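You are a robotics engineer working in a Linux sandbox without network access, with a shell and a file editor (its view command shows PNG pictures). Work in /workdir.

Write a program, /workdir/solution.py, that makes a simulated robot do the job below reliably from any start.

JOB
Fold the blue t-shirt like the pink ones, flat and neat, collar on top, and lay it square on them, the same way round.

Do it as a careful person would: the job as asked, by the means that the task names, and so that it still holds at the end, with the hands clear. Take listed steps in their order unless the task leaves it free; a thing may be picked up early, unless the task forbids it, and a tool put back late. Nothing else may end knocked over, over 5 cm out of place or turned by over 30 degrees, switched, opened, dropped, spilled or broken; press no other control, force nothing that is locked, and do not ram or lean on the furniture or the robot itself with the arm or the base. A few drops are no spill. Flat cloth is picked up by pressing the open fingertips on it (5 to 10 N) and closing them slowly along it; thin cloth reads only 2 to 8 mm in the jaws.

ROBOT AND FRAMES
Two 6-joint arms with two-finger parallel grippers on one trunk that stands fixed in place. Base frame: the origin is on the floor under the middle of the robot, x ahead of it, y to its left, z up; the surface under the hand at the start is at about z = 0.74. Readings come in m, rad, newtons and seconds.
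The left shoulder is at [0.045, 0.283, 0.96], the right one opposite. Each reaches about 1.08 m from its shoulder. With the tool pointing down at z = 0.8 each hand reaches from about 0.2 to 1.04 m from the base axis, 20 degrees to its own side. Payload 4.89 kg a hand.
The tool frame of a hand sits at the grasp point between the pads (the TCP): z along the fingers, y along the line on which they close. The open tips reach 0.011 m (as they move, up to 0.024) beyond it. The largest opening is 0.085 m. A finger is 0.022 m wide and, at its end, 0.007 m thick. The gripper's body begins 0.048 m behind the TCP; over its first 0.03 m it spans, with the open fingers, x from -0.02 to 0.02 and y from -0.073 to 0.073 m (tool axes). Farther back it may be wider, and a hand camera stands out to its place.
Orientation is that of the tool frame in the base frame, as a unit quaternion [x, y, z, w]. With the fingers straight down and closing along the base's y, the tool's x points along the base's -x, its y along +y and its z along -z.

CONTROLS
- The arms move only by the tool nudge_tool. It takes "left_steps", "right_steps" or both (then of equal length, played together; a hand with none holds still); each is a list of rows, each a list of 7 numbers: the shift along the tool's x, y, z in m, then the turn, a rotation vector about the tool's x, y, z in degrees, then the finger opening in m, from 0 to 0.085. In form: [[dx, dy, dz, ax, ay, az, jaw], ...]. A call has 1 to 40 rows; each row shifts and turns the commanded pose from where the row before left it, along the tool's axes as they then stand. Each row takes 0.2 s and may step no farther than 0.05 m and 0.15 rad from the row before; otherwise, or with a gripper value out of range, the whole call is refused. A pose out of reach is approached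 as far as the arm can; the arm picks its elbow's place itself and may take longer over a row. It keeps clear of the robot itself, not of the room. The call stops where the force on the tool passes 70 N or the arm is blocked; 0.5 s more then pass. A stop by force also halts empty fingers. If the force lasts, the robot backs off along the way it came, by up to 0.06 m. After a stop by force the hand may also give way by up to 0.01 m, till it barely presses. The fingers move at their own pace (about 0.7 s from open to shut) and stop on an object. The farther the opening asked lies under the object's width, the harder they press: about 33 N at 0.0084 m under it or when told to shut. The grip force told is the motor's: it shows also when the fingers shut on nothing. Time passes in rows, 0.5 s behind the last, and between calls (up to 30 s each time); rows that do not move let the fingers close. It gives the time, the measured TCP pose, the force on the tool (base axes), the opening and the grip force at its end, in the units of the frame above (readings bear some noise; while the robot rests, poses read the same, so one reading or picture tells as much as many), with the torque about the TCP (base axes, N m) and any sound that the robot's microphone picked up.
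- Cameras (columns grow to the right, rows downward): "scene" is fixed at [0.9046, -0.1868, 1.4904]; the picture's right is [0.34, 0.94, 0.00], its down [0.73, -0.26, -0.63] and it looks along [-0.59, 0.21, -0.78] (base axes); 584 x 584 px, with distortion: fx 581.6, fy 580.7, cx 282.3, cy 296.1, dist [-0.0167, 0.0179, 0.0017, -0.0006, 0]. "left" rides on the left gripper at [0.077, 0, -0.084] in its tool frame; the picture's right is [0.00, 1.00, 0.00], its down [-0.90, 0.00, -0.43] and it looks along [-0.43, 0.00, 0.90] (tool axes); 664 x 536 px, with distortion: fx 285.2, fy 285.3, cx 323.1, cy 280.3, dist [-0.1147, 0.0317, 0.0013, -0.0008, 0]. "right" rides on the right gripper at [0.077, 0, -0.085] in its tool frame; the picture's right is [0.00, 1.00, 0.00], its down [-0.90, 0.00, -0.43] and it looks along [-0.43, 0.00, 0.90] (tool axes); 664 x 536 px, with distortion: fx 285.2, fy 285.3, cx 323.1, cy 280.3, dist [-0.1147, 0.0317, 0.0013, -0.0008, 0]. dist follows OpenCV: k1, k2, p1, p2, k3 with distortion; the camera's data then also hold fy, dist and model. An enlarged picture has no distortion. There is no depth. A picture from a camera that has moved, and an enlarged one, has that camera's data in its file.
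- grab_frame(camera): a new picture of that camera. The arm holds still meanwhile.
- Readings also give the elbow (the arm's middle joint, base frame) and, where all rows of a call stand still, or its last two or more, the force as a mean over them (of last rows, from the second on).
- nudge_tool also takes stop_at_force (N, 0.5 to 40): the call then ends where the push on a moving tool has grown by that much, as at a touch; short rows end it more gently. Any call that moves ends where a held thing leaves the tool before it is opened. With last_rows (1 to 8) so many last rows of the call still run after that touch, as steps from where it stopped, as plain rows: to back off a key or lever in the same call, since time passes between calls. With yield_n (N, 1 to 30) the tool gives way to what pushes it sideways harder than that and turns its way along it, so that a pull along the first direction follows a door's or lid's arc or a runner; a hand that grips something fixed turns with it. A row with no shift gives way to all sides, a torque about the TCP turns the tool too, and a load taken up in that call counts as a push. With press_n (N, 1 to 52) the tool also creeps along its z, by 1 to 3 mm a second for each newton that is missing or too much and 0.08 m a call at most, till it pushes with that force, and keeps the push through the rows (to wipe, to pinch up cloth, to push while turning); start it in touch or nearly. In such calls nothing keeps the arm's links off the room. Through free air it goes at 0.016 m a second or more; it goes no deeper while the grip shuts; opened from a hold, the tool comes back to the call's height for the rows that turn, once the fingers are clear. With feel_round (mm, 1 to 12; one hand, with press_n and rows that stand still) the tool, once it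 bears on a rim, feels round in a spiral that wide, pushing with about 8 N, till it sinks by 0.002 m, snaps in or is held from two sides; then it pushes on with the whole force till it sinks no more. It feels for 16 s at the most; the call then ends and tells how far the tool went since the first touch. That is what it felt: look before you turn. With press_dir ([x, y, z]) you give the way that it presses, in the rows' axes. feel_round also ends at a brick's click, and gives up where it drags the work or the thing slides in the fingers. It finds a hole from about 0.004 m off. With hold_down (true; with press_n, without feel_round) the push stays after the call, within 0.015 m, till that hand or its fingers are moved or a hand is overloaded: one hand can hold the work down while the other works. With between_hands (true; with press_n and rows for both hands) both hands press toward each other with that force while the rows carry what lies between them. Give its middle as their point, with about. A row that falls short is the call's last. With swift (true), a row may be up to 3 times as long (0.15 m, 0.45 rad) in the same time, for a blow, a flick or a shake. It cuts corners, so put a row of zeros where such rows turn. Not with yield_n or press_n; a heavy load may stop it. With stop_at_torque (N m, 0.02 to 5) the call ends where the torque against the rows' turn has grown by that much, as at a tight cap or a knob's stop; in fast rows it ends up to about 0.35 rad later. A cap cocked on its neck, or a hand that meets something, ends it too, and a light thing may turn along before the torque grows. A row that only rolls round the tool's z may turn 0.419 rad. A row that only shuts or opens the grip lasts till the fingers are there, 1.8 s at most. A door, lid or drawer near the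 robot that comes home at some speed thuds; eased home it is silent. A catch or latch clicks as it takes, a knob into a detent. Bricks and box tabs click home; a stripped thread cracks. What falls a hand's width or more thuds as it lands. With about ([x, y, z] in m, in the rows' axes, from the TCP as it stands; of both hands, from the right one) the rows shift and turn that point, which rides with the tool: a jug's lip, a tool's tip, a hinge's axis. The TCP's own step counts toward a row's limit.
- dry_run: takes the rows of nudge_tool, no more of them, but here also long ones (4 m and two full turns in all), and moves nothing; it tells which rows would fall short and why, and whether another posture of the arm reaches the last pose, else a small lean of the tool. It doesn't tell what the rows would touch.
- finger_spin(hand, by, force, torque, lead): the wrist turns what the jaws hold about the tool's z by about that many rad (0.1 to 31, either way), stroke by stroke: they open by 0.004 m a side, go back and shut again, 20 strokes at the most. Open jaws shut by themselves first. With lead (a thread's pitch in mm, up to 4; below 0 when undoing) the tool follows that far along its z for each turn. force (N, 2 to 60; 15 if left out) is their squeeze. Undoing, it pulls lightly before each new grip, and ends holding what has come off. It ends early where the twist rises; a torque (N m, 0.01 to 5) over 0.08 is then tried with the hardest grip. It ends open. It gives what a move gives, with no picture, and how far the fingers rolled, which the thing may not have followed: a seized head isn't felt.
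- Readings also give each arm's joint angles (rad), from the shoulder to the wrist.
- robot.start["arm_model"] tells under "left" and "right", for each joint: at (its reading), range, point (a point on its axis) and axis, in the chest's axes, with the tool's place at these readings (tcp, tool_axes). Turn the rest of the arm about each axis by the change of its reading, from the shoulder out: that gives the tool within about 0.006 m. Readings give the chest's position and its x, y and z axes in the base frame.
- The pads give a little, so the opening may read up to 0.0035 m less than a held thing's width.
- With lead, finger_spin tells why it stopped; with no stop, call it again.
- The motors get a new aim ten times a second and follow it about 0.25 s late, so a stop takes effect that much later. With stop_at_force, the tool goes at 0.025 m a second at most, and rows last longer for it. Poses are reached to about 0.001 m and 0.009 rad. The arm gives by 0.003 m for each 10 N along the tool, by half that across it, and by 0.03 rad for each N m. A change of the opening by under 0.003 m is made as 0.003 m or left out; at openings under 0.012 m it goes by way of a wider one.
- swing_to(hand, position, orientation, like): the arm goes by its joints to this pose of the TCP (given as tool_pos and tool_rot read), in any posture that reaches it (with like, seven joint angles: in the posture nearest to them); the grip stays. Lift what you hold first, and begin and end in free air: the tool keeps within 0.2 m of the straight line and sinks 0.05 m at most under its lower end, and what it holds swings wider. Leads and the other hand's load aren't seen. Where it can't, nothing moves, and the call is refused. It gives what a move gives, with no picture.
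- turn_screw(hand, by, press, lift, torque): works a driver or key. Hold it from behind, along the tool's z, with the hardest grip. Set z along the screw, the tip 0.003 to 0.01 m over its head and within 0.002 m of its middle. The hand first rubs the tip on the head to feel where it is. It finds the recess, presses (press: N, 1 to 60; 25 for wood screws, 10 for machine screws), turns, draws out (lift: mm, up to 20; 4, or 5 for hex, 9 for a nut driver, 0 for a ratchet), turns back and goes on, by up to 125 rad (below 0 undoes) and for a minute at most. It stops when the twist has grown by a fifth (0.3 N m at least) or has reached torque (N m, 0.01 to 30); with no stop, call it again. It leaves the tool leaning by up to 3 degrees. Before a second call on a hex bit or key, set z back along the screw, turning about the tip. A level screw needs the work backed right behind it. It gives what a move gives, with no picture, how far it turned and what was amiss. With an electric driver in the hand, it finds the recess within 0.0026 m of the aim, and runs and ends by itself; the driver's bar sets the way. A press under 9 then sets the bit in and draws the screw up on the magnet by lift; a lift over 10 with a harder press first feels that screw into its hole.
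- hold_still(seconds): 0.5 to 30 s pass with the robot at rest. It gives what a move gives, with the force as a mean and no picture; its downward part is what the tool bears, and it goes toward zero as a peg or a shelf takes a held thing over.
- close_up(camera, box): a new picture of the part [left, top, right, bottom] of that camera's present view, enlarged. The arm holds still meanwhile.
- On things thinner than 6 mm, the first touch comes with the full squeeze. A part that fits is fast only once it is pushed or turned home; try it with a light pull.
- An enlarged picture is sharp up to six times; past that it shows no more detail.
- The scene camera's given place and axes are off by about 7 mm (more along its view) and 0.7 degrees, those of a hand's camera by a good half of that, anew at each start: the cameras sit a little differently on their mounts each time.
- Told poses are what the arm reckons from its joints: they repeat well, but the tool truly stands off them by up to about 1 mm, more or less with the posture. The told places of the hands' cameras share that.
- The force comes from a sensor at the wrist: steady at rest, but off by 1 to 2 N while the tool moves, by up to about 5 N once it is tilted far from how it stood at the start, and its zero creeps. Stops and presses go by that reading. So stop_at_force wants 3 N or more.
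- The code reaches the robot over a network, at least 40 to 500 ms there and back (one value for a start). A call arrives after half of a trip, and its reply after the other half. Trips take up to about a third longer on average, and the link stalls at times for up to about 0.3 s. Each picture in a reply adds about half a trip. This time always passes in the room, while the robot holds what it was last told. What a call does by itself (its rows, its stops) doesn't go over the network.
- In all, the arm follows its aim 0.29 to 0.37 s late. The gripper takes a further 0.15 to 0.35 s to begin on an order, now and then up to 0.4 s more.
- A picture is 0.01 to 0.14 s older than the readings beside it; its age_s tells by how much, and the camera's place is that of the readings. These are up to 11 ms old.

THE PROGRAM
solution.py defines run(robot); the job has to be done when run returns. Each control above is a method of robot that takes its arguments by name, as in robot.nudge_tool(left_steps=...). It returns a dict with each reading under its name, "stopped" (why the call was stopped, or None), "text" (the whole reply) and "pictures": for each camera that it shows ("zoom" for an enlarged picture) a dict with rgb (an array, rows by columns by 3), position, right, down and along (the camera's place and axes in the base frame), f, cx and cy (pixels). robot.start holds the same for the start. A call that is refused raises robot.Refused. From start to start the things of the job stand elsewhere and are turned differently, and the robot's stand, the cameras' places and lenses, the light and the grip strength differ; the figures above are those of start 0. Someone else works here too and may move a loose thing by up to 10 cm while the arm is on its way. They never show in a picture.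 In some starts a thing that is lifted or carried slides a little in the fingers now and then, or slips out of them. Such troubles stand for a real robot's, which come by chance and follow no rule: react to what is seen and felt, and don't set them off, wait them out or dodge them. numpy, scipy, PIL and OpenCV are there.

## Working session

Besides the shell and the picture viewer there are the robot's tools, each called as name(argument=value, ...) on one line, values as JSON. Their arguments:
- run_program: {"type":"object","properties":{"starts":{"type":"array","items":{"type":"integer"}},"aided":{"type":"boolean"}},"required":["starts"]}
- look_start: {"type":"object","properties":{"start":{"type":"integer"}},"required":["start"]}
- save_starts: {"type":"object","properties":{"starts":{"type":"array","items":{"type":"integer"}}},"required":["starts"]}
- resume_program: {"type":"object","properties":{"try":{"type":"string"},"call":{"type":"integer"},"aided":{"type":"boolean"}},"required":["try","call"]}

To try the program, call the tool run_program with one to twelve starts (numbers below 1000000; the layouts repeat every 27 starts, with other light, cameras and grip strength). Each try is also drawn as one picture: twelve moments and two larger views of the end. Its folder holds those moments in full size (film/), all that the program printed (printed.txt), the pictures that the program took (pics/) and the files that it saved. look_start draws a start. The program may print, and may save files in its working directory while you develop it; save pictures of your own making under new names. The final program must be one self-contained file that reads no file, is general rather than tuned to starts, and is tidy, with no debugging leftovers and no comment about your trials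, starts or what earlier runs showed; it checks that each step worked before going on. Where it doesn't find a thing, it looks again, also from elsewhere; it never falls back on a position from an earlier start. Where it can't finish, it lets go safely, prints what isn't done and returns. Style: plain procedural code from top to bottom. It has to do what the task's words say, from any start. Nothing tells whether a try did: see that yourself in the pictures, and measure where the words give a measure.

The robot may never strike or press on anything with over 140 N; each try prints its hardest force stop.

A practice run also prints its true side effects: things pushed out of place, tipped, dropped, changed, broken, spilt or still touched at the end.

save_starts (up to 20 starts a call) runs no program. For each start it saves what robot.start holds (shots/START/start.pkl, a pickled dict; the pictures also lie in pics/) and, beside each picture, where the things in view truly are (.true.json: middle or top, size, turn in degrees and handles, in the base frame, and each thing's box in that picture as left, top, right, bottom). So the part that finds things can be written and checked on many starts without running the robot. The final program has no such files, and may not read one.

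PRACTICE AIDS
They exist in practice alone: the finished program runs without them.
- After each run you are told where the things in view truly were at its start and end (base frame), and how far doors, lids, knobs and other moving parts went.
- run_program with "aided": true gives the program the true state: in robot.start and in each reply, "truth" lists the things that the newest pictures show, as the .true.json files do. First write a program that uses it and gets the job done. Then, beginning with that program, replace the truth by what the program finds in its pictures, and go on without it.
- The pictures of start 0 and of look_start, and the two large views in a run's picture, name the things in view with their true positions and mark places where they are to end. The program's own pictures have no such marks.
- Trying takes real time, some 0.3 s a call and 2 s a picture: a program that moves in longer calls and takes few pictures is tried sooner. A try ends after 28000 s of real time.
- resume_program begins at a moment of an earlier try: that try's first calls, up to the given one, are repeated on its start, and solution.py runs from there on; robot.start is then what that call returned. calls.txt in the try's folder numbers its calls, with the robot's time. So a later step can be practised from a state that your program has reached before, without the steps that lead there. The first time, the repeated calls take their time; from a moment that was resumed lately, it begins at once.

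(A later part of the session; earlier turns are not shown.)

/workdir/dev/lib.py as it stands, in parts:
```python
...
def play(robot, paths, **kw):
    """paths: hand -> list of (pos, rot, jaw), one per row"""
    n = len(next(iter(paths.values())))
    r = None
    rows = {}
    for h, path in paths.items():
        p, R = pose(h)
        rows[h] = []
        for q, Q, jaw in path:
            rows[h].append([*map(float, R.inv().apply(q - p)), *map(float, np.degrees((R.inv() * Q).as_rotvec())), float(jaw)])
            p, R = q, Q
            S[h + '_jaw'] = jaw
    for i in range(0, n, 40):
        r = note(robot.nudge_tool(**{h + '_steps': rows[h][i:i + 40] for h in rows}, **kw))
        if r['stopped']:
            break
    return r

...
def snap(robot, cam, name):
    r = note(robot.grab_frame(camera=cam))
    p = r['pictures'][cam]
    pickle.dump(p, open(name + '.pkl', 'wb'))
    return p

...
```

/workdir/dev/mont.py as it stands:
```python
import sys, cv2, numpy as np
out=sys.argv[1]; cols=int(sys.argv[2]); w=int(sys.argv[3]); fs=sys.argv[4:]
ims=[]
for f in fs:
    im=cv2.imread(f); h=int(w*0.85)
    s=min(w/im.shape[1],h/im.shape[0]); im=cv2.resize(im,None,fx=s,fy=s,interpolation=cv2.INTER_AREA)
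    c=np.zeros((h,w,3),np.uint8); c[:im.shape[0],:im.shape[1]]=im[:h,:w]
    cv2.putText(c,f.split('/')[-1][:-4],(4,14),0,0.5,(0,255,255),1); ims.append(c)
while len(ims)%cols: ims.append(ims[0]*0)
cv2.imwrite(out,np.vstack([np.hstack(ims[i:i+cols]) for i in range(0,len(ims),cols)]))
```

resume_program(try="runs/005_start4", call=38, aided=true)

```text
start 4: the program ran to its end; ended at 85 s after 21 calls; force stops 0; side effects: none; picture: runs/010_start4/film.png
truly, at the start (base frame, m): blue t-shirt middle [0.6, -0.007, 0.742], its own corners (two of the hem, then the upper outer ends) [[0.347, 0.125, 0.742], [0.394, -0.204, 0.742], [0.749, -0.24, 0.743], [0.678, 0.259, 0.743]], the middle of its top edge [0.801, 0.022, 0.742], 100% lying open; folded pink t-shirt middle [0.504, -0.403, 0.771], turned -95.0 degrees; floral cloth middle [0.844, 0.425, 0.766], its own corners [[0.887, 0.381, 0.74], [0.797, 0.287, 0.758], [0.712, 0.505, 0.74], [0.859, 0.607, 0.74]], 29% lying open; folded pink t-shirt middle [0.514, -0.405, 0.75], turned -97.0 degrees
truly, at the end (base frame, m): blue t-shirt middle [0.54, -0.016, 0.752], its own corners (two of the hem, then the upper outer ends) [[0.6, 0.126, 0.748], [0.624, -0.138, 0.745], [0.575, -0.072, 0.745], [0.499, 0.065, 0.754]], the middle of its top edge [0.67, 0.003, 0.742], 36% lying open
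pressed t=58.9 real=15 stop None
    left [0.7733, 0.0915, 0.7668] F [0.0, 0.1, 3.8] w 0.0336 g 0.6
    right [0.7913, -0.0601, 0.7653] F [-0.5, -0.6, 5.2] w 0.0344 g 0.1
shut t=64.9 real=48 stop None
    left [0.7741, 0.0905, 0.7675] F [0.2, -2.3, 7.0] w 0.0032 g 27.8
    right [0.7914, -0.0589, 0.7666] F [0.5, 2.9, 7.2] w 0.0048 g 21.5
top t=69.4 real=75 stop None
    left [0.6603, 0.072, 1.1965] F [0.2, -0.5, 0.0] w 0.0032 g 27.2
    right [0.676, -0.066, 1.1966] F [2.6, 0.9, -0.3] w 0.0044 g 21.4
mid t=73.3 real=94 stop None
    left [0.4361, 0.0468, 0.9689] F [0.1, -1.0, 0.9] w 0.0032 g 27.3
    right [0.4522, -0.0962, 0.969] F [3.3, 1.2, 0.4] w 0.0044 g 21.1
down t=77.0 real=113 stop None
    left [0.6454, 0.0711, 0.7815] F [-0.2, -0.6, 0.3] w 0.0032 g 27.5
    right [0.6623, -0.0709, 0.7818] F [0.4, 0.6, 0.7] w 0.0044 g 21.1
{'c': array([ 0.55794366, -0.01202513]), 'yaw': 5.599339485168457, 'length': np.float64(0.24787044573393957), 'width': np.float64(0.28042027264175673), 'fill': np.float64(0.7610645279783942)}
end t=84.1 real=135 stop None
    left [0.4503, 0.3309, 1.099] F [0.6, 0.4, -0.5] w 0.0848 g 0.2
    right [0.5206, -0.0192, 1.0997] F [0.3, 0.0, -0.1] w 0.0852 g 0.0
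```

```bash
cd /workdir; R=runs/010_start4; for o in a4; do python3 dev/vis.py 0.75 0.38 0.73 -0.21 0.19 0.0008 1 $R/$o.pkl; cp dev/m.png dev/$o.png; done; P=($(ls $R/pics/*scene.png)); L=($(ls $R/pics/*left.png)); python3 dev/mont.py dev/m.png 4 480 ${P[1]} ${P[2]} ${P[3]} dev/a4.png ${L[@]}; cat $R/calls.txt | tail -22| tr '\n' ';' | sed 's/nudge_tool/n/g; s/grab_frame/G/g'
```

```text
38 52.2 s G;39 54.2 s n;40 56.2 s n;41 57.3 s n;42 58.9 s n;43 64.9 s n;44 65.0 s G;45 69.4 s n;46 69.5 s G;47 69.7 s G;48 73.3 s n;49 73.4 s G;50 73.6 s G;51 77.0 s n;52 77.1 s G;53 77.2 s G;54 79.5 s n;55 80.8 s n;56 81.7 s n;57 84.1 s n;58 84.2 s G;59 84.5 s G;
```

View /workdir/dev/m.png

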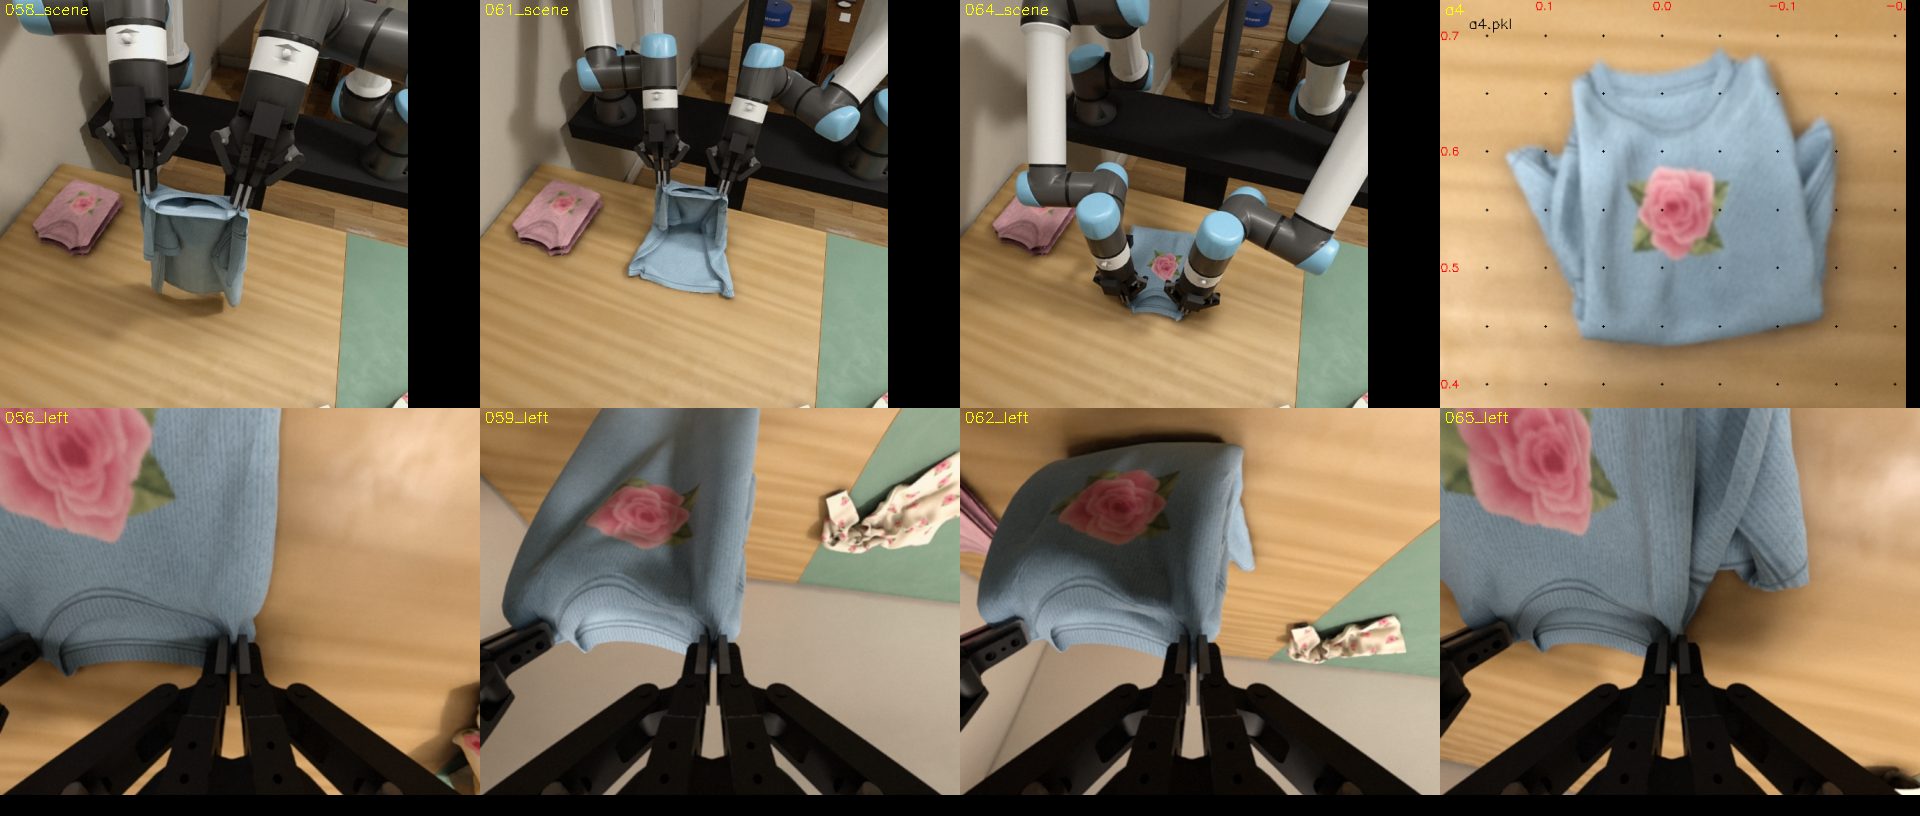

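```bash
cd /workdir; ls; cat dev/lib.py dev/per.py; ls runs
```

```text
dev
pics
runs
shots
solution.py
start0
import time, pickle
import numpy as np, cv2
from scipy.spatial.transform import Rotation as Rot, Slerp

DOWN = Rot.from_quat([0, 1, 0, 0])
HANDS = ('left', 'right')
S = {}

def note(r):
    for k, v in r.items():
        if k != 'pictures':
            S[k] = v
    return r

def pose(h):
    return np.array(S[h + '_tool_pos'], float), Rot.from_quat(S[h + '_tool_rot'])

def ori(yaw=0, pitch=0, roll=0):
    """degrees; yaw about base z, then lean about the tool's y (pitch) and x (roll)"""
    return Rot.from_euler('z', yaw, degrees=True) * DOWN * Rot.from_euler('y', pitch, degrees=True) * Rot.from_euler('x', roll, degrees=True)

def show(tag):
    print(tag, 't=%.1f' % S['time'], 'real=%.0f' % (time.time() - S['t0']), 'stop', S['stopped'])
    for h in HANDS:
        print('   ', h, S[h + '_tool_pos'], 'F', S[h + '_force'], 'w', S[h + '_width'], 'g', S[h + '_grasp_force'])

def play(robot, paths, **kw):
    """paths: hand -> list of (pos, rot, jaw), one per row"""
    n = len(next(iter(paths.values())))
    r = None
    rows = {}
    for h, path in paths.items():
        p, R = pose(h)
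        rows[h] = []
        for q, Q, jaw in path:
            rows[h].append([*map(float, R.inv().apply(q - p)), *map(float, np.degrees((R.inv() * Q).as_rotvec())), float(jaw)])
            p, R = q, Q
            S[h + '_jaw'] = jaw
    for i in range(0, n, 40):
        r = note(robot.nudge_tool(**{h + '_steps': rows[h][i:i + 40] for h in rows}, **kw))
        if r['stopped']:
            break
    return r

def go(robot, goals, step=0.04, n=None, **kw):
    """goals: hand -> (pos|None, rot|None, jaw|None)"""
    full = {}
    need = 1
    for h, (q, Q, jaw) in goals.items():
        p, R = pose(h)
        q = p if q is None else np.array(q, float)
        Q = R if Q is None else Q
        jaw = S[h + '_jaw'] if jaw is None else jaw
        full[h] = p, R, q, Q, jaw
        need = max(need, int(np.ceil(np.linalg.norm(q - p) / step)), int(np.ceil((R.inv() * Q).magnitude() / 0.14)))
    n = max(n or 1, need)
    paths = {}
    for h, (p, R, q, Q, jaw) in full.items():
        v = (R.inv() * Q).as_rotvec()
        paths[h] = [(p + (q - p) * k / n, R * Rot.from_rotvec(v * k / n), jaw) for k in range(1, n + 1)]
    return play(robot, paths, **kw)

def snap(robot, cam, name):
    r = note(robot.grab_frame(camera=cam))
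    p = r['pictures'][cam]
    pickle.dump(p, open(name + '.pkl', 'wb'))
    return p

def begin(robot):
    note(robot.start)
    S['t0'] = time.time()
    for h in HANDS:
        S[h + '_jaw'] = 0.085 if S[h + '_width'] > 0.08 else (0.0 if S[h + '_grasp_force'] > 5 else S[h + '_width'])

TABLE = 0.74
TIP = 0.0245

def frame_from_truth(robot):
    T = [t for t in robot.start['truth'] if t['name'].startswith('blue')][0]
    c = np.array(T['own_corners'])[:, :2]
    hem = (c[0] + c[1]) / 2
    v = (c[0] - c[1]) / np.linalg.norm(c[0] - c[1]); u = np.array([v[1], -v[0]])
    return hem, u, v, np.degrees(np.arctan2(u[1], u[0]))

def tcp(tip, R):
    return np.array(tip, float) - R.apply([0, 0, TIP])

def pinch(robot, spots, opening=0.035, force=7, z=0.768, steps=4):
    """spots: hand -> (xy, yaw)"""
    go(robot, {h: ([*p, z + 0.03], ori(y), opening) for h, (p, y) in spots.items()}, step=0.048)
    go(robot, {h: ([*p, z], ori(y), opening) for h, (p, y) in spots.items()}, step=0.015)
    note(robot.nudge_tool(**{h + '_steps': [[0, 0, 0, 0, 0, 0, opening]] * 3 for h in spots}, press_n=force))
    show('pressed')
    note(robot.nudge_tool(**{h + '_steps': [[0, 0, 0, 0, 0, 0, float(j)] for j in np.linspace(opening, 0.0, steps + 1)[1:]] for h in spots}, press_n=force))
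    for h in spots: S[h + '_jaw'] = 0
    show('shut')

def sweep(robot, keys, step=0.02, **kw):
    """keys: list of dict hand -> (tip, rot, jaw); straight lines between them"""
    paths = {h: [] for h in keys[0]}
    cur = {h: (pose(h)[0] + pose(h)[1].apply([0, 0, TIP]), pose(h)[1]) for h in paths}
    for key in keys:
        n = 1
        for h, (q, Q, jaw) in key.items():
            p, R = cur[h]
            n = max(n, int(np.ceil(np.linalg.norm(np.array(q) - p) / step)), int(np.ceil((R.inv() * Q).magnitude() / 0.13)), int(np.ceil(np.linalg.norm(tcp(q, Q) - tcp(p, R)) / 0.045)))
        for h, (q, Q, jaw) in key.items():
            p, R = cur[h]; q = np.array(q, float); w = (R.inv() * Q).as_rotvec()
            for k in range(1, n + 1):
                Rk = R * Rot.from_rotvec(w * k / n)
                paths[h].append((tcp(p + (q - p) * k / n, Rk), Rk, jaw))
            cur[h] = q, Q
    return play(robot, paths, **kw)

def overview(robot, name):
    go(robot, {h: ([*pose(h)[0][:2], 0.9], ori(), None) for h in HANDS}, step=0.048)
    go(robot, {'left': ([0.55, 0.2, 1.12], ori(), 0.085), 'right': ([0.6, -0.1, 1.12], ori(), 0.085)}, step=0.048)
    snap(robot, 'right', name); snap(robot, 'scene', 's')

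def lean(R, d, deg):
    """R leaned so that the fingers point towards the level direction d"""
    return Rot.from_rotvec(np.cross([0, 0, -1], [*d, 0]) * np.radians(deg)) * R

def axes(deg):
    a = np.radians(deg); return np.array([np.cos(a), np.sin(a)]), np.array([-np.sin(a), np.cos(a)])

def look(robot, name, x=0.5, y=0.0, z=1.25):
    go(robot, {h: (pose(h)[0] + [0, 0, max(0, 0.88 - pose(h)[0][2])], None, None) for h in HANDS}, step=0.048)
    go(robot, {'left': ([0.45, 0.33, 1.1], ori(), 0.085), 'right': ([x, y - 0.05, z], ori(), 0.085)}, step=0.048)
    return snap(robot, 'right', name)

def grip(robot, spots, opening=0.03, force=7, top=0.004, steps=2):
    """spots: hand -> (xy, rot)"""
    sweep(robot, [{h: ([*p, TABLE + 0.12], R, opening) for h, (p, R) in spots.items()},
                  {h: ([*p, TABLE + 0.02], R, opening) for h, (p, R) in spots.items()}], step=0.04) 
    sweep(robot, [{h: ([*p, TABLE + top], R, opening) for h, (p, R) in spots.items()}], step=0.01)
    note(robot.nudge_tool(**{h + '_steps': [[0, 0, 0, 0, 0, 0, opening]] * 3 for h in spots}, press_n=force))
    show('pressed')
    note(robot.nudge_tool(**{h + '_steps': [[0, 0, 0, 0, 0, 0, float(j)] for j in np.linspace(opening, 0.0, steps + 1)[1:]] for h in spots}, press_n=force))
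    for h in spots: S[h + '_jaw'] = 0
    show('shut')

RES = 0.002
X0, X1, Y0, Y1 = 0.1, 1.1, -0.8, 0.6
GX, GY = np.meshgrid(np.arange(X0, X1, RES), np.arange(Y0, Y1, RES), indexing='ij')
GRID = np.stack([GX, GY], -1)

def project(pic, P):
    d = np.asarray(P, float) - pic['position']
    z = d @ pic['along']; x = d @ pic['right'] / z; y = d @ pic['down'] / z
    r2 = x * x + y * y
    ok = (z > 0.02) & (r2 < 3.0)
    k1, k2, p1, p2, k3 = pic.get('dist', np.zeros(5))
    k = 1 + k1 * r2 + k2 * r2 ** 2 + k3 * r2 ** 3
    x, y = x * k + 2 * p1 * x * y + p2 * (r2 + 2 * x * x), y * k + p1 * (r2 + 2 * y * y) + 2 * p2 * x * y
    return np.where(ok, pic['f'] * x + pic['cx'], -9), np.where(ok, pic.get('fy', pic['f']) * y + pic['cy'], -9)

def tints(pic, z):
    col, row = project(pic, np.dstack([GX, GY, GX * 0 + z]))
    rgb = cv2.remap(cv2.GaussianBlur(pic['rgb'].astype(np.float32), (0, 0), 0.7), col.astype(np.float32), row.astype(np.float32), cv2.INTER_LINEAR)
    L = np.log(rgb + 4)
    b = L[..., 2] - L[..., 0]; g = L[..., 1] - (L[..., 0] + L[..., 2]) / 2
    seen = rgb.max(-1) > 35
    wood = seen & (b < np.percentile(b[seen], 35))
    return b - np.median(b[wood]), g - np.median(g[wood]), seen

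def biggest(mask):
    mask = cv2.morphologyEx(mask.astype(np.uint8), cv2.MORPH_OPEN, np.ones((3, 3), np.uint8))
    cs, _ = cv2.findContours(mask, cv2.RETR_EXTERNAL, cv2.CHAIN_APPROX_NONE)
    out = np.zeros_like(mask)
    if cs:
        cv2.drawContours(out, [max(cs, key=cv2.contourArea)], -1, 1, -1)
    return out > 0

def blue_mask(pic, z):
    b, g, seen = tints(pic, z)
    gs = cv2.blur(g, (5, 5))
    core = biggest(seen & (cv2.blur(b, (5, 5)) > 0.62) & (gs < 0.03) & (gs > -0.16))
    near = cv2.dilate(core.astype(np.uint8), np.ones((7, 7), np.uint8)) > 0
    return biggest(core | near & seen & (b > 0.5 * np.median(b[core])))

def pink_mask(pic, z):
    b, g, seen = tints(pic, z)
    return biggest(seen & (g < -0.13) & (b < 0.65))

def edge(P, along, across, lo, hi):
    """outermost points of P in the direction across, in bins along"""
    a, c = P @ along, P @ across
    bins = np.arange(lo, hi, 0.006)
    return np.array([[t + 0.003, c[(a >= t) & (a < t + 0.006)].max(initial=-9)] for t in bins])

def flat_shirt(mask):
    P = GRID[mask]; c = P.mean(0); Q = (P - c)[::7]
    def score(deg):
        u, v = axes(deg); M = c + Q - 2 * np.outer(Q @ v, v)
        i = np.clip(np.round((M - [X0, Y0]) / RES).astype(int), 0, np.array(mask.shape) - 1)
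        return mask[i[:, 0], i[:, 1]].mean()
    yaw = max(np.arange(-90, 90, 0.5), key=score)
    u, v = axes(yaw)
    wide = np.abs(Q @ v) > 0.8 * np.abs(Q @ v).max()
    if (Q[wide] @ u).mean() < 0:
        yaw += 180; u, v = -u, -v
    u0 = np.percentile(P @ u, 0.3)
    L, R = (np.polyfit(*edge(P, u, s * v, u0 + 0.03, u0 + 0.2).T, 1) for s in (1, -1))
    yaw += np.degrees(L[0] - R[0]) / 2
    u, v = axes(yaw); u0 = np.percentile(P @ u, 0.3)
    L, R = (np.median(edge(P, u, s * v, u0 + 0.03, u0 + 0.2)[:, 1]) for s in (1, -1))
    mid = (L - R) / 2
    u0 = -np.median(edge(P, v, -u, mid - 0.1, mid + 0.1)[:, 1])
    hem = u0 * u + mid * v
    UV = (P - hem) @ np.array([u, v]).T
    tips = [UV[np.argmax(s * UV[:, 1])] for s in (1, -1)]
    return dict(hem=hem, yaw=yaw, half=(L + R) / 2, length=UV[:, 0].max(), tips=np.array(tips), sym=score(yaw), area=len(P) * RES ** 2, UV=UV)

def box(mask, yaw0):
    (cx, cy), (w, h), a = cv2.minAreaRect((GRID[mask] * 1000).astype(np.float32))
    yaw = (a - yaw0 + 45) % 90 - 45 + yaw0
    u, v = axes(yaw); P = GRID[mask]
    return dict(c=np.array([cx, cy]) / 1000, yaw=yaw, length=np.ptp(P @ u), width=np.ptp(P @ v), fill=mask.sum() * RES ** 2 / (w * h / 1e6))
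002_start1
004_start4
005_start4
006_start4
007_start4
008_start4
009_start4
010_start4
```

```bash
cd /workdir; cat dev/e2.py dev/e3.py dev/e6.py dev/kin.py dev/mock.py dev/vis.py; nproc; free -g
```

```text
def run(robot):
    begin(robot)
    hem, u, v, yaw = frame_from_truth(robot)
    for side, far, near in ((1, 'left', 'right'), (-1, 'right', 'left')):
        V = 0.0945
        U = {far: 0.405, near: 0.02}
        at = lambda h, vv, zz, du=0: [*(hem + u * (U[h] + (du if h == far else -du)) + v * side * vv), TABLE + zz]
        go(robot, {h: ([*at(h, V, 0)[:2], 0.9], ori(yaw), 0.035) for h in U}, step=0.048)
        pinch(robot, {h: (at(h, V, 0)[:2], yaw) for h in U})
        lean = ori(yaw, 0, side * 35)
        print('lean z', lean.apply([0, 0, 1]), 'side', side)
        sweep(robot, [{h: (at(h, V - 0.02, 0.03, 0.002), ori(yaw), 0) for h in U}, {h: (at(h, V - 0.15, 0.16, 0.003), lean, 0) for h in U}], step=0.025)
        show('top'); snap(robot, 'scene', 's'); snap(robot, near, 's')
        sweep(robot, [{h: (at(h, V - 0.075, 0.07, 0.003), lean, 0) for h in U}])
        snap(robot, 'scene', 's'); snap(robot, near, 's')
        sweep(robot, [{h: (at(h, V - 0.012, 0.012, 0.003), lean, 0) for h in U}])
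        show('down'); snap(robot, 'scene', 's'); snap(robot, near, 's')
        sweep(robot, [{h: (at(h, V - 0.012, 0.014, 0.003), lean, 0.02) for h in U}, {h: (at(h, V + 0.03, 0.05, 0.003), lean, 0.02) for h in U}])
        overview(robot, 'o%d' % side)
    show('end')
def run(robot):
    begin(robot)
    hem = np.array([0.373, -0.0325]); yaw = 6.7; u, v = axes(yaw)
    V = {'left': 0.07, 'right': -0.07}; Y = {'left': yaw - 90, 'right': yaw + 90}
    at = lambda h, uu, zz, k=1.0: [*(hem + u * uu + v * V[h] * k), TABLE + zz]
    F = 0.213
    go(robot, {h: ([*at(h, F, 0, 1.5)[:2], 0.95], ori(Y[h]), 0.04) for h in V}, step=0.048)
    pinch(robot, {h: (at(h, F, 0)[:2], Y[h]) for h in V}, opening=0.04, z=0.772)
    L = {h: lean(ori(Y[h]), u, 35) for h in V}
    sweep(robot, [{h: (at(h, F + 0.01, 0.03, 1.02), ori(Y[h]), 0) for h in V}, {h: (at(h, F + 0.17, 0.25, 1.03), L[h], 0) for h in V}], step=0.025)
    show('top'); snap(robot, 'scene', 's')
    sweep(robot, [{h: (at(h, F + 0.155, 0.21, 1.03), L[h], 0) for h in V}, {h: (at(h, F + 0.05, 0.11, 1.03), L[h], 0) for h in V}])
    snap(robot, 'scene', 's')
    sweep(robot, [{h: (at(h, F - 0.05, 0.02, 1.03), L[h], 0) for h in V}])
    show('down'); snap(robot, 'scene', 's'); snap(robot, 'left', 's')
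    sweep(robot, [{h: (at(h, F - 0.05, 0.02, 1.03), L[h], 0.028) for h in V}, {h: (at(h, F - 0.1, 0.06, 1.03), L[h], 0.028) for h in V}])
    go(robot, {h: (pose(h)[0] + [0, 0.05 * np.sign(V[h]), 0.1], None, None) for h in V})
    overview(robot, 'o')
    show('end')
SG = {'left': 1, 'right': -1}
def run(robot):
    begin(robot)
    hem = np.array([0.373, -0.0325]); yaw = 6.7; u, v = axes(yaw)
    U = 0.412; H = 0.076
    go(robot, {h: ([*(hem + u * U + v * s * 0.13), 0.95], ori(yaw), 0.034) for h, s in SG.items()}, step=0.048)
    grip(robot, {h: (hem + u * U + v * s * H, ori(yaw)) for h, s in SG.items()}, opening=0.034, top=0.007)
    snap(robot, 'left', 's')
    def key(uu, z, l, half=H - 0.008, jaw=0, r=8):
        return {h: ([*(hem + u * uu + v * s * half), TABLE + z], lean(lean(ori(yaw), -v * s, r), u, l), jaw) for h, s in SG.items()}
    A = 0.30
    sweep(robot, [key(U - 0.01, 0.02, 0), key(A + 0.02, 0.2, 30), key(A + 0.01, 0.44, 35)], step=0.03)
    show('top'); snap(robot, 'scene', 's'); snap(robot, 'left', 's')
    sweep(robot, [key(A, 0.415, 35), key(A - 0.06, 0.365, 35), key(A - 0.215, 0.21, 35)], step=0.025)
    show('mid'); snap(robot, 'scene', 's'); snap(robot, 'left', 's')
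    sweep(robot, [key(A - 0.19, 0.19, 30), key(A - 0.05, 0.06, 15), key(A - 0.015, 0.018, 5)], step=0.025)
    show('down'); snap(robot, 'scene', 's'); snap(robot, 'left', 's')
    sweep(robot, [key(A - 0.015, 0.012, 0, H), key(A - 0.015, 0.012, 0, H, 0.034), key(A - 0.015, 0.05, 0, H + 0.005, 0.034)])
    go(robot, {h: (pose(h)[0] + [0, 0.05 * s, 0.08], None, None) for h, s in SG.items()})
    b = box(blue_mask(look(robot, 'a4', 0.52, 0.03, 1.1), 0.752), 0); print(b)
    snap(robot, 'scene', 's')
    show('end')
import numpy as np, pickle, json
from scipy.spatial.transform import Rotation as Rot
def wrist(hand, tip, R):
    """returns reach use (m, limit .817), wrist1 point, plane normal (towards tool side), W"""
    s = 1 if hand == 'left' else -1
    base = np.array([0.06, 0.42 * s, 0.96])
    z = R.apply([0, 0, 1]); W = np.array(tip) - z * (0.242 + 0.0245)
    d = W - base; r = np.hypot(d[0], d[1])
    a = np.arctan2(d[1], d[0]) + s * np.arcsin(0.134 / r)
    e = np.array([np.cos(a), np.sin(a), 0]); n = s * np.array([np.sin(a), -np.cos(a), 0])
    w = np.cross(n, z); w /= np.linalg.norm(w); w *= -s if True else 1
    if np.cross(n, [0, 0, -1.]) @ e * -s > 0: w = -w
    W1 = W + 0.1 * w - 0.127 * n
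    return np.linalg.norm(W1 - base), W1, n, W
if __name__ == '__main__':
    import sys; sys.path.insert(0, 'dev')
    from vis import *
    exec(open('dev/lib.py').read())
    print(wrist('right', [0.5345, -0.2919, 1.0159 - .0245], ori()), wrist('left', [0.5082, 0.2361, 1.0516 - .0245], ori()))
    for s in range(27):
        d = pickle.load(open(f'shots/{s}/start.pkl', 'rb'))
        T = json.load(open(f'shots/{s}/pics/000_right.true.json'))['things']
        p = max([t for t in T if 'pink' in t['name']], key=lambda t: t['centre'][2])
        im = ortho(d['pictures']['right'], 0.74, 0.66, 0.78, -0.8, -0.5, 0.001, False).astype(float).mean(0)
        g = im.sum(1); k = np.argmin(g[5:-5] - (g[:-10] + g[10:]) / 2) + 5; wall = -0.5 - k / 1000
        c = np.array(p['centre'][:2]); a = np.radians(p['yaw'] + 90); u = np.array([np.cos(a), np.sin(a)]); v = np.array([-u[1], u[0]])
        out = []
        for vv in (-0.075, 0):
            for uu, zz in ((0.115, 1.01), (-0.1, 0.8)):
                _, W1, n, W = wrist('right', [*(c + u * uu + v * vv), zz], ori(np.degrees(a), -35))
                out.append((W1 - 0.02 * n)[1] - 0.04 - wall)
        L = [wrist('left', [*(c + u * 0.115 + v * 0.075), 1.01], ori(np.degrees(a), -l))[0] for l in (35, 60)]
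        print(s, 'pile', c, 'wall %.3f gap %.3f' % (wall, c[1] - wall), 'wall clearance', np.round(out, 3), 'left reach', np.round(L, 3))
import sys, os, pickle, numpy as np, runpy
sys.path.insert(0,'/workdir/dev')
from kin import wrist
from scipy.spatial.transform import Rotation as Rot
class Mock:
    class Refused(Exception): pass
    def __init__(s, pics, start=4):
        s.start=pickle.load(open(f'/workdir/shots/{start}/start.pkl','rb')); s.st={k:v for k,v in s.start.items()}
        s.pics=[pickle.load(open(p,'rb')) for p in pics]; s.n=0; s.calls=0
    def nudge_tool(s, **kw):
        s.calls+=1
        for h in ('left','right'):
            rows=kw.get(h+'_steps')
            if not rows: continue
            assert 1<=len(rows)<=40
            p=np.array(s.st[h+'_tool_pos']); R=Rot.from_quat(s.st[h+'_tool_rot']); worst=0; wy=9
            for r in rows:
                assert np.linalg.norm(r[:3])<=0.05 and np.radians(np.linalg.norm(r[3:6]))<=0.15 and 0<=r[6]<=0.085,(h,r)
                p=p+R.apply(r[:3]); R=R*Rot.from_rotvec(r[3:6],degrees=True)
                reach,W1,n,W=wrist(h,p+R.apply([0,0,0.0245]),R); worst=max(worst,reach); wy=min(wy,(W1-0.02*n)[1]-0.04)
            if worst>0.79 or wy<-0.56: print('  !! call',s.calls,h,'reach %.3f wrist y %.3f'%(worst,wy))
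            s.st[h+'_tool_pos']=list(np.round(p,4)); s.st[h+'_tool_rot']=list(R.as_quat()); s.st[h+'_width']=max(rows[-1][6],0.006); n=len(rows)
        s.st['time']+=0.2*n+0.6
        return dict(s.st)
    def grab_frame(s,camera):
        if camera!='scene': p=s.pics[min(s.n,len(s.pics)-1)]; s.n+=1
        else: p=s.start['pictures']['scene']
        return dict(s.st,pictures={camera:p})
if __name__=='__main__':
    m=Mock([os.path.abspath(p) for p in sys.argv[1:]]); os.makedirs('/tmp/mk',exist_ok=True); os.chdir('/tmp/mk')
    runpy.run_path('/workdir/solution.py')['run'](m); print('mock time',m.st['time'],m.calls)
import pickle, sys, json, numpy as np, cv2
def project(pic, P):
    d = np.asarray(P, float) - pic['position']
    z = d @ pic['along']; x = d @ pic['right'] / z; y = d @ pic['down'] / z
    r2 = x * x + y * y
    ok = (z > 0.02) & (r2 < 3.0)
    if 'dist' in pic:
        k1, k2, p1, p2, k3 = pic['dist']
        k = 1 + k1 * r2 + k2 * r2 ** 2 + k3 * r2 ** 3
        x, y = x * k + 2 * p1 * x * y + p2 * (r2 + 2 * x * x), y * k + p1 * (r2 + 2 * y * y) + 2 * p2 * x * y
    return np.where(ok, pic['f'] * x + pic['cx'], -9), np.where(ok, pic.get('fy', pic['f']) * y + pic['cy'], -9)
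def ortho(pic, z, x0, x1, y0, y1, res=0.001, grid=True):
    # x up, y left
    X, Y = np.meshgrid(np.arange(x1, x0, -res), np.arange(y1, y0, -res), indexing='ij')
    u, v = project(pic, np.stack([X, Y, X * 0 + z], -1))
    im = cv2.remap(np.ascontiguousarray(pic['rgb'][..., ::-1]), u.astype(np.float32), v.astype(np.float32), cv2.INTER_CUBIC)
    if grid:
        for x in np.arange(np.ceil(x0 * 20) / 20, x1, 0.05):
            for y in np.arange(np.ceil(y0 * 20) / 20, y1, 0.05):
                cv2.circle(im, (round((y1 - y) / res), round((x1 - x) / res)), 1, (0, 0, 0), -1)
        for x in np.arange(np.ceil(x0 * 10) / 10, x1, 0.1): cv2.putText(im, '%.1f' % x, (0, round((x1 - x) / res) + 4), 0, 0.4, (0, 0, 255))
        for y in np.arange(np.ceil(y0 * 10) / 10, y1, 0.1): cv2.putText(im, '%.1f' % y, (round((y1 - y) / res) - 10, 10), 0, 0.4, (0, 0, 255))
    return im
def load(f):
    if f.endswith('.pkl'): return pickle.load(open(f, 'rb'))
    p = json.load(open(f[:-4] + '.json')); p = {k: (np.array(v) if isinstance(v, list) else v) for k, v in p.items()}
    p['rgb'] = cv2.imread(f)[..., ::-1]; return p
if __name__ == '__main__':
    z, x0, x1, y0, y1, res, cols = map(float, sys.argv[1:8]); cols=int(cols)
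    ims = []
    for f in sys.argv[8:]:
        im = ortho(load(f), z, x0, x1, y0, y1, res); cv2.putText(im, f.split('/')[-1], (30, 30), 0, 0.5, (0, 0, 0)); ims.append(im)
    while len(ims) % cols: ims.append(ims[0] * 0)
    cv2.imwrite('dev/m.png', np.vstack([np.hstack(ims[i:i + cols]) for i in range(0, len(ims), cols)]))
2
               total        used        free      shared  buff/cache   available
Mem:               3           0           3           0           0           3
Swap:              0           0           0
```

```bash
cd /workdir; ls runs/005_start4 runs/005_start4/* runs/006_start4 runs/010_start4; cat runs/005_start4/calls.txt | head -60; cat shots/4/pics/000_scene.true.json | head -80
```

```text
runs/005_start4/calls.txt
runs/005_start4/film.png
runs/005_start4/o-1.pkl
runs/005_start4/o1.pkl
runs/005_start4/printed.txt
runs/005_start4/s.pkl
runs/005_start4/solution.py

runs/005_start4:
calls.txt
film
film.png
o-1.pkl
o1.pkl
pics
printed.txt
s.pkl
solution.py

runs/005_start4/film:
00_0s.png
01_6s.png
02_18s.png
03_20s.png
04_22s.png
05_29s.png
06_34s.png
07_41s.png
08_44s.png
09_46s.png
10_52s.png
11_52s.png

runs/005_start4/pics:
000_left.json
000_left.png
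000_right.json
000_right.png
000_scene.json
000_scene.png
009_scene.json
009_scene.png
010_right.json
010_right.png
012_scene.json
012_scene.png
013_right.json
013_right.png
015_scene.json
015_scene.png
016_right.json
016_right.png
021_right.json
021_right.png
022_scene.json
022_scene.png
031_scene.json
031_scene.png
032_left.json
032_left.png
034_scene.json
034_scene.png
035_left.json
035_left.png
037_scene.json
037_scene.png
038_left.json
038_left.png
043_right.json
043_right.png
044_scene.json
044_scene.png

runs/006_start4:
calls.txt
film
film.png
o.pkl
pics
printed.txt
s.pkl
solution.py

runs/010_start4:
a4.pkl
calls.txt
film
film.png
pics
printed.txt
s.pkl
solution.py
1 2.9 s nudge_tool
2 4.2 s nudge_tool
3 5.6 s nudge_tool
4 6.9 s nudge_tool
5 15.1 s nudge_tool
6 17.8 s nudge_tool
7 17.9 s grab_frame
8 18.1 s grab_frame
9 20.1 s nudge_tool
10 20.2 s grab_frame
11 20.4 s grab_frame
12 22.2 s nudge_tool
13 22.3 s grab_frame
14 22.5 s grab_frame
15 24.1 s nudge_tool
16 25.9 s nudge_tool
17 28.3 s nudge_tool
18 28.4 s grab_frame
19 28.7 s grab_frame
20 31.5 s nudge_tool
21 32.8 s nudge_tool
22 34.1 s nudge_tool
23 35.5 s nudge_tool
24 38.4 s nudge_tool
25 41.2 s nudge_tool
26 41.3 s grab_frame
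27 41.4 s grab_frame
28 43.5 s nudge_tool
29 43.6 s grab_frame
30 43.7 s grab_frame
31 45.5 s nudge_tool
32 45.6 s grab_frame
33 45.8 s grab_frame
34 47.4 s nudge_tool
35 49.2 s nudge_tool
36 51.9 s nudge_tool
37 52.0 s grab_frame
38 52.2 s grab_frame
{"time_s": 0.0, "things": [{"name": "blue t-shirt", "centre": [0.6, -0.007, 0.742], "corners": [[0.347, 0.125, 0.742], [0.394, -0.204, 0.742], [0.749, -0.24, 0.743], [0.678, 0.259, 0.743]], "top_z": 0.75, "own_corners": [[0.347, 0.125, 0.742], [0.394, -0.204, 0.742], [0.749, -0.24, 0.743], [0.678, 0.259, 0.743]], "lies_open": 1.0, "neck": [0.801, 0.022, 0.742], "box": [124, 296, 437, 550]}, {"name": "folded pink t-shirt", "centre": [0.504, -0.403, 0.771], "size": [0.189, 0.229, 0.021], "yaw": -95.0, "tilt": 0, "foot_top_z": [0.761, 0.782], "box": [45, 257, 173, 357]}, {"name": "floral cloth", "centre": [0.844, 0.425, 0.766], "corners": [[0.692, 0.492, 0.753], [0.797, 0.287, 0.758], [0.931, 0.349, 0.748], [0.879, 0.615, 0.753]], "top_z": 0.819, "own_corners": [[0.887, 0.381, 0.74], [0.797, 0.287, 0.758], [0.712, 0.505, 0.74], [0.859, 0.607, 0.74]], "lies_open": 0.29, "box": [443, 560, 586, 600]}, {"name": "folded pink t-shirt", "centre": [0.514, -0.405, 0.75], "size": [0.189, 0.229, 0.021], "yaw": -97.0, "tilt": 0, "foot_top_z": [0.738, 0.762], "box": [49, 286, 176, 366]}]}
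```

View /workdir/start0/pics/000_scene.png

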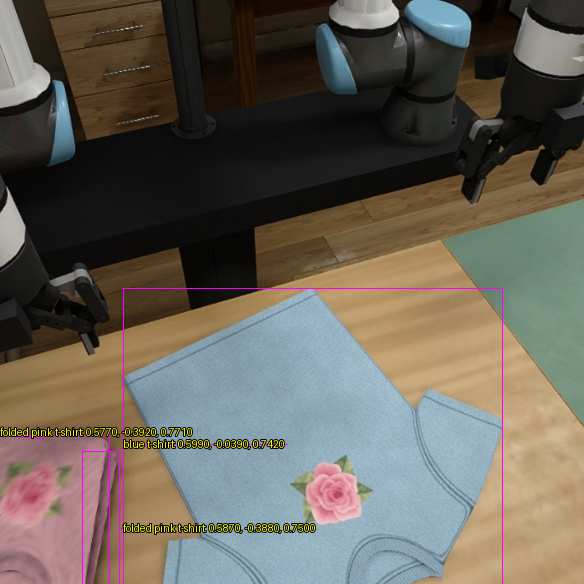

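```bash
cd /workdir; python3 dev/vis.py 0.75 0.3 0.9 -0.3 0.3 0.0012 4 runs/005_start4/o1.pkl runs/005_start4/o-1.pkl runs/006_start4/o.pkl runs/010_start4/a4.pkl; cat runs/006_start4/printed.txt | tail -20
```

```text
pressed t=60.3 real=13 stop None
    left [0.5765, 0.0616, 0.7668] F [-0.2, 0.2, 4.8] w 0.0408 g 0.2
    right [0.5932, -0.0773, 0.7672] F [-0.6, -0.6, 5.2] w 0.04 g 0.8
shut t=68.1 real=57 stop None
    left [0.5769, 0.0615, 0.7684] F [1.2, -0.6, 6.5] w 0.0068 g 19.7
    right [0.5929, -0.077, 0.7687] F [-1.3, 0.1, 7.1] w 0.0068 g 18.2
top t=71.5 real=87 stop None
    left [0.7309, 0.0824, 1.0063] F [-0.1, -1.1, 0.3] w 0.0064 g 17.5
    right [0.7491, -0.062, 1.0055] F [2.4, 1.6, -0.6] w 0.006 g 15.5
down t=76.7 real=132 stop None
    left [0.5122, 0.0569, 0.78] F [0.6, -1.2, 1.2] w 0.0064 g 18.2
    right [0.5294, -0.0863, 0.7803] F [3.3, 1.1, 0.2] w 0.006 g 15.8
end t=85.5 real=154 stop None
    left [0.5489, 0.201, 1.1202] F [-0.4, -0.8, -0.2] w 0.0852 g 0.2
    right [0.5987, -0.0983, 1.121] F [0.1, -0.1, -0.2] w 0.0852 g 0.0
```

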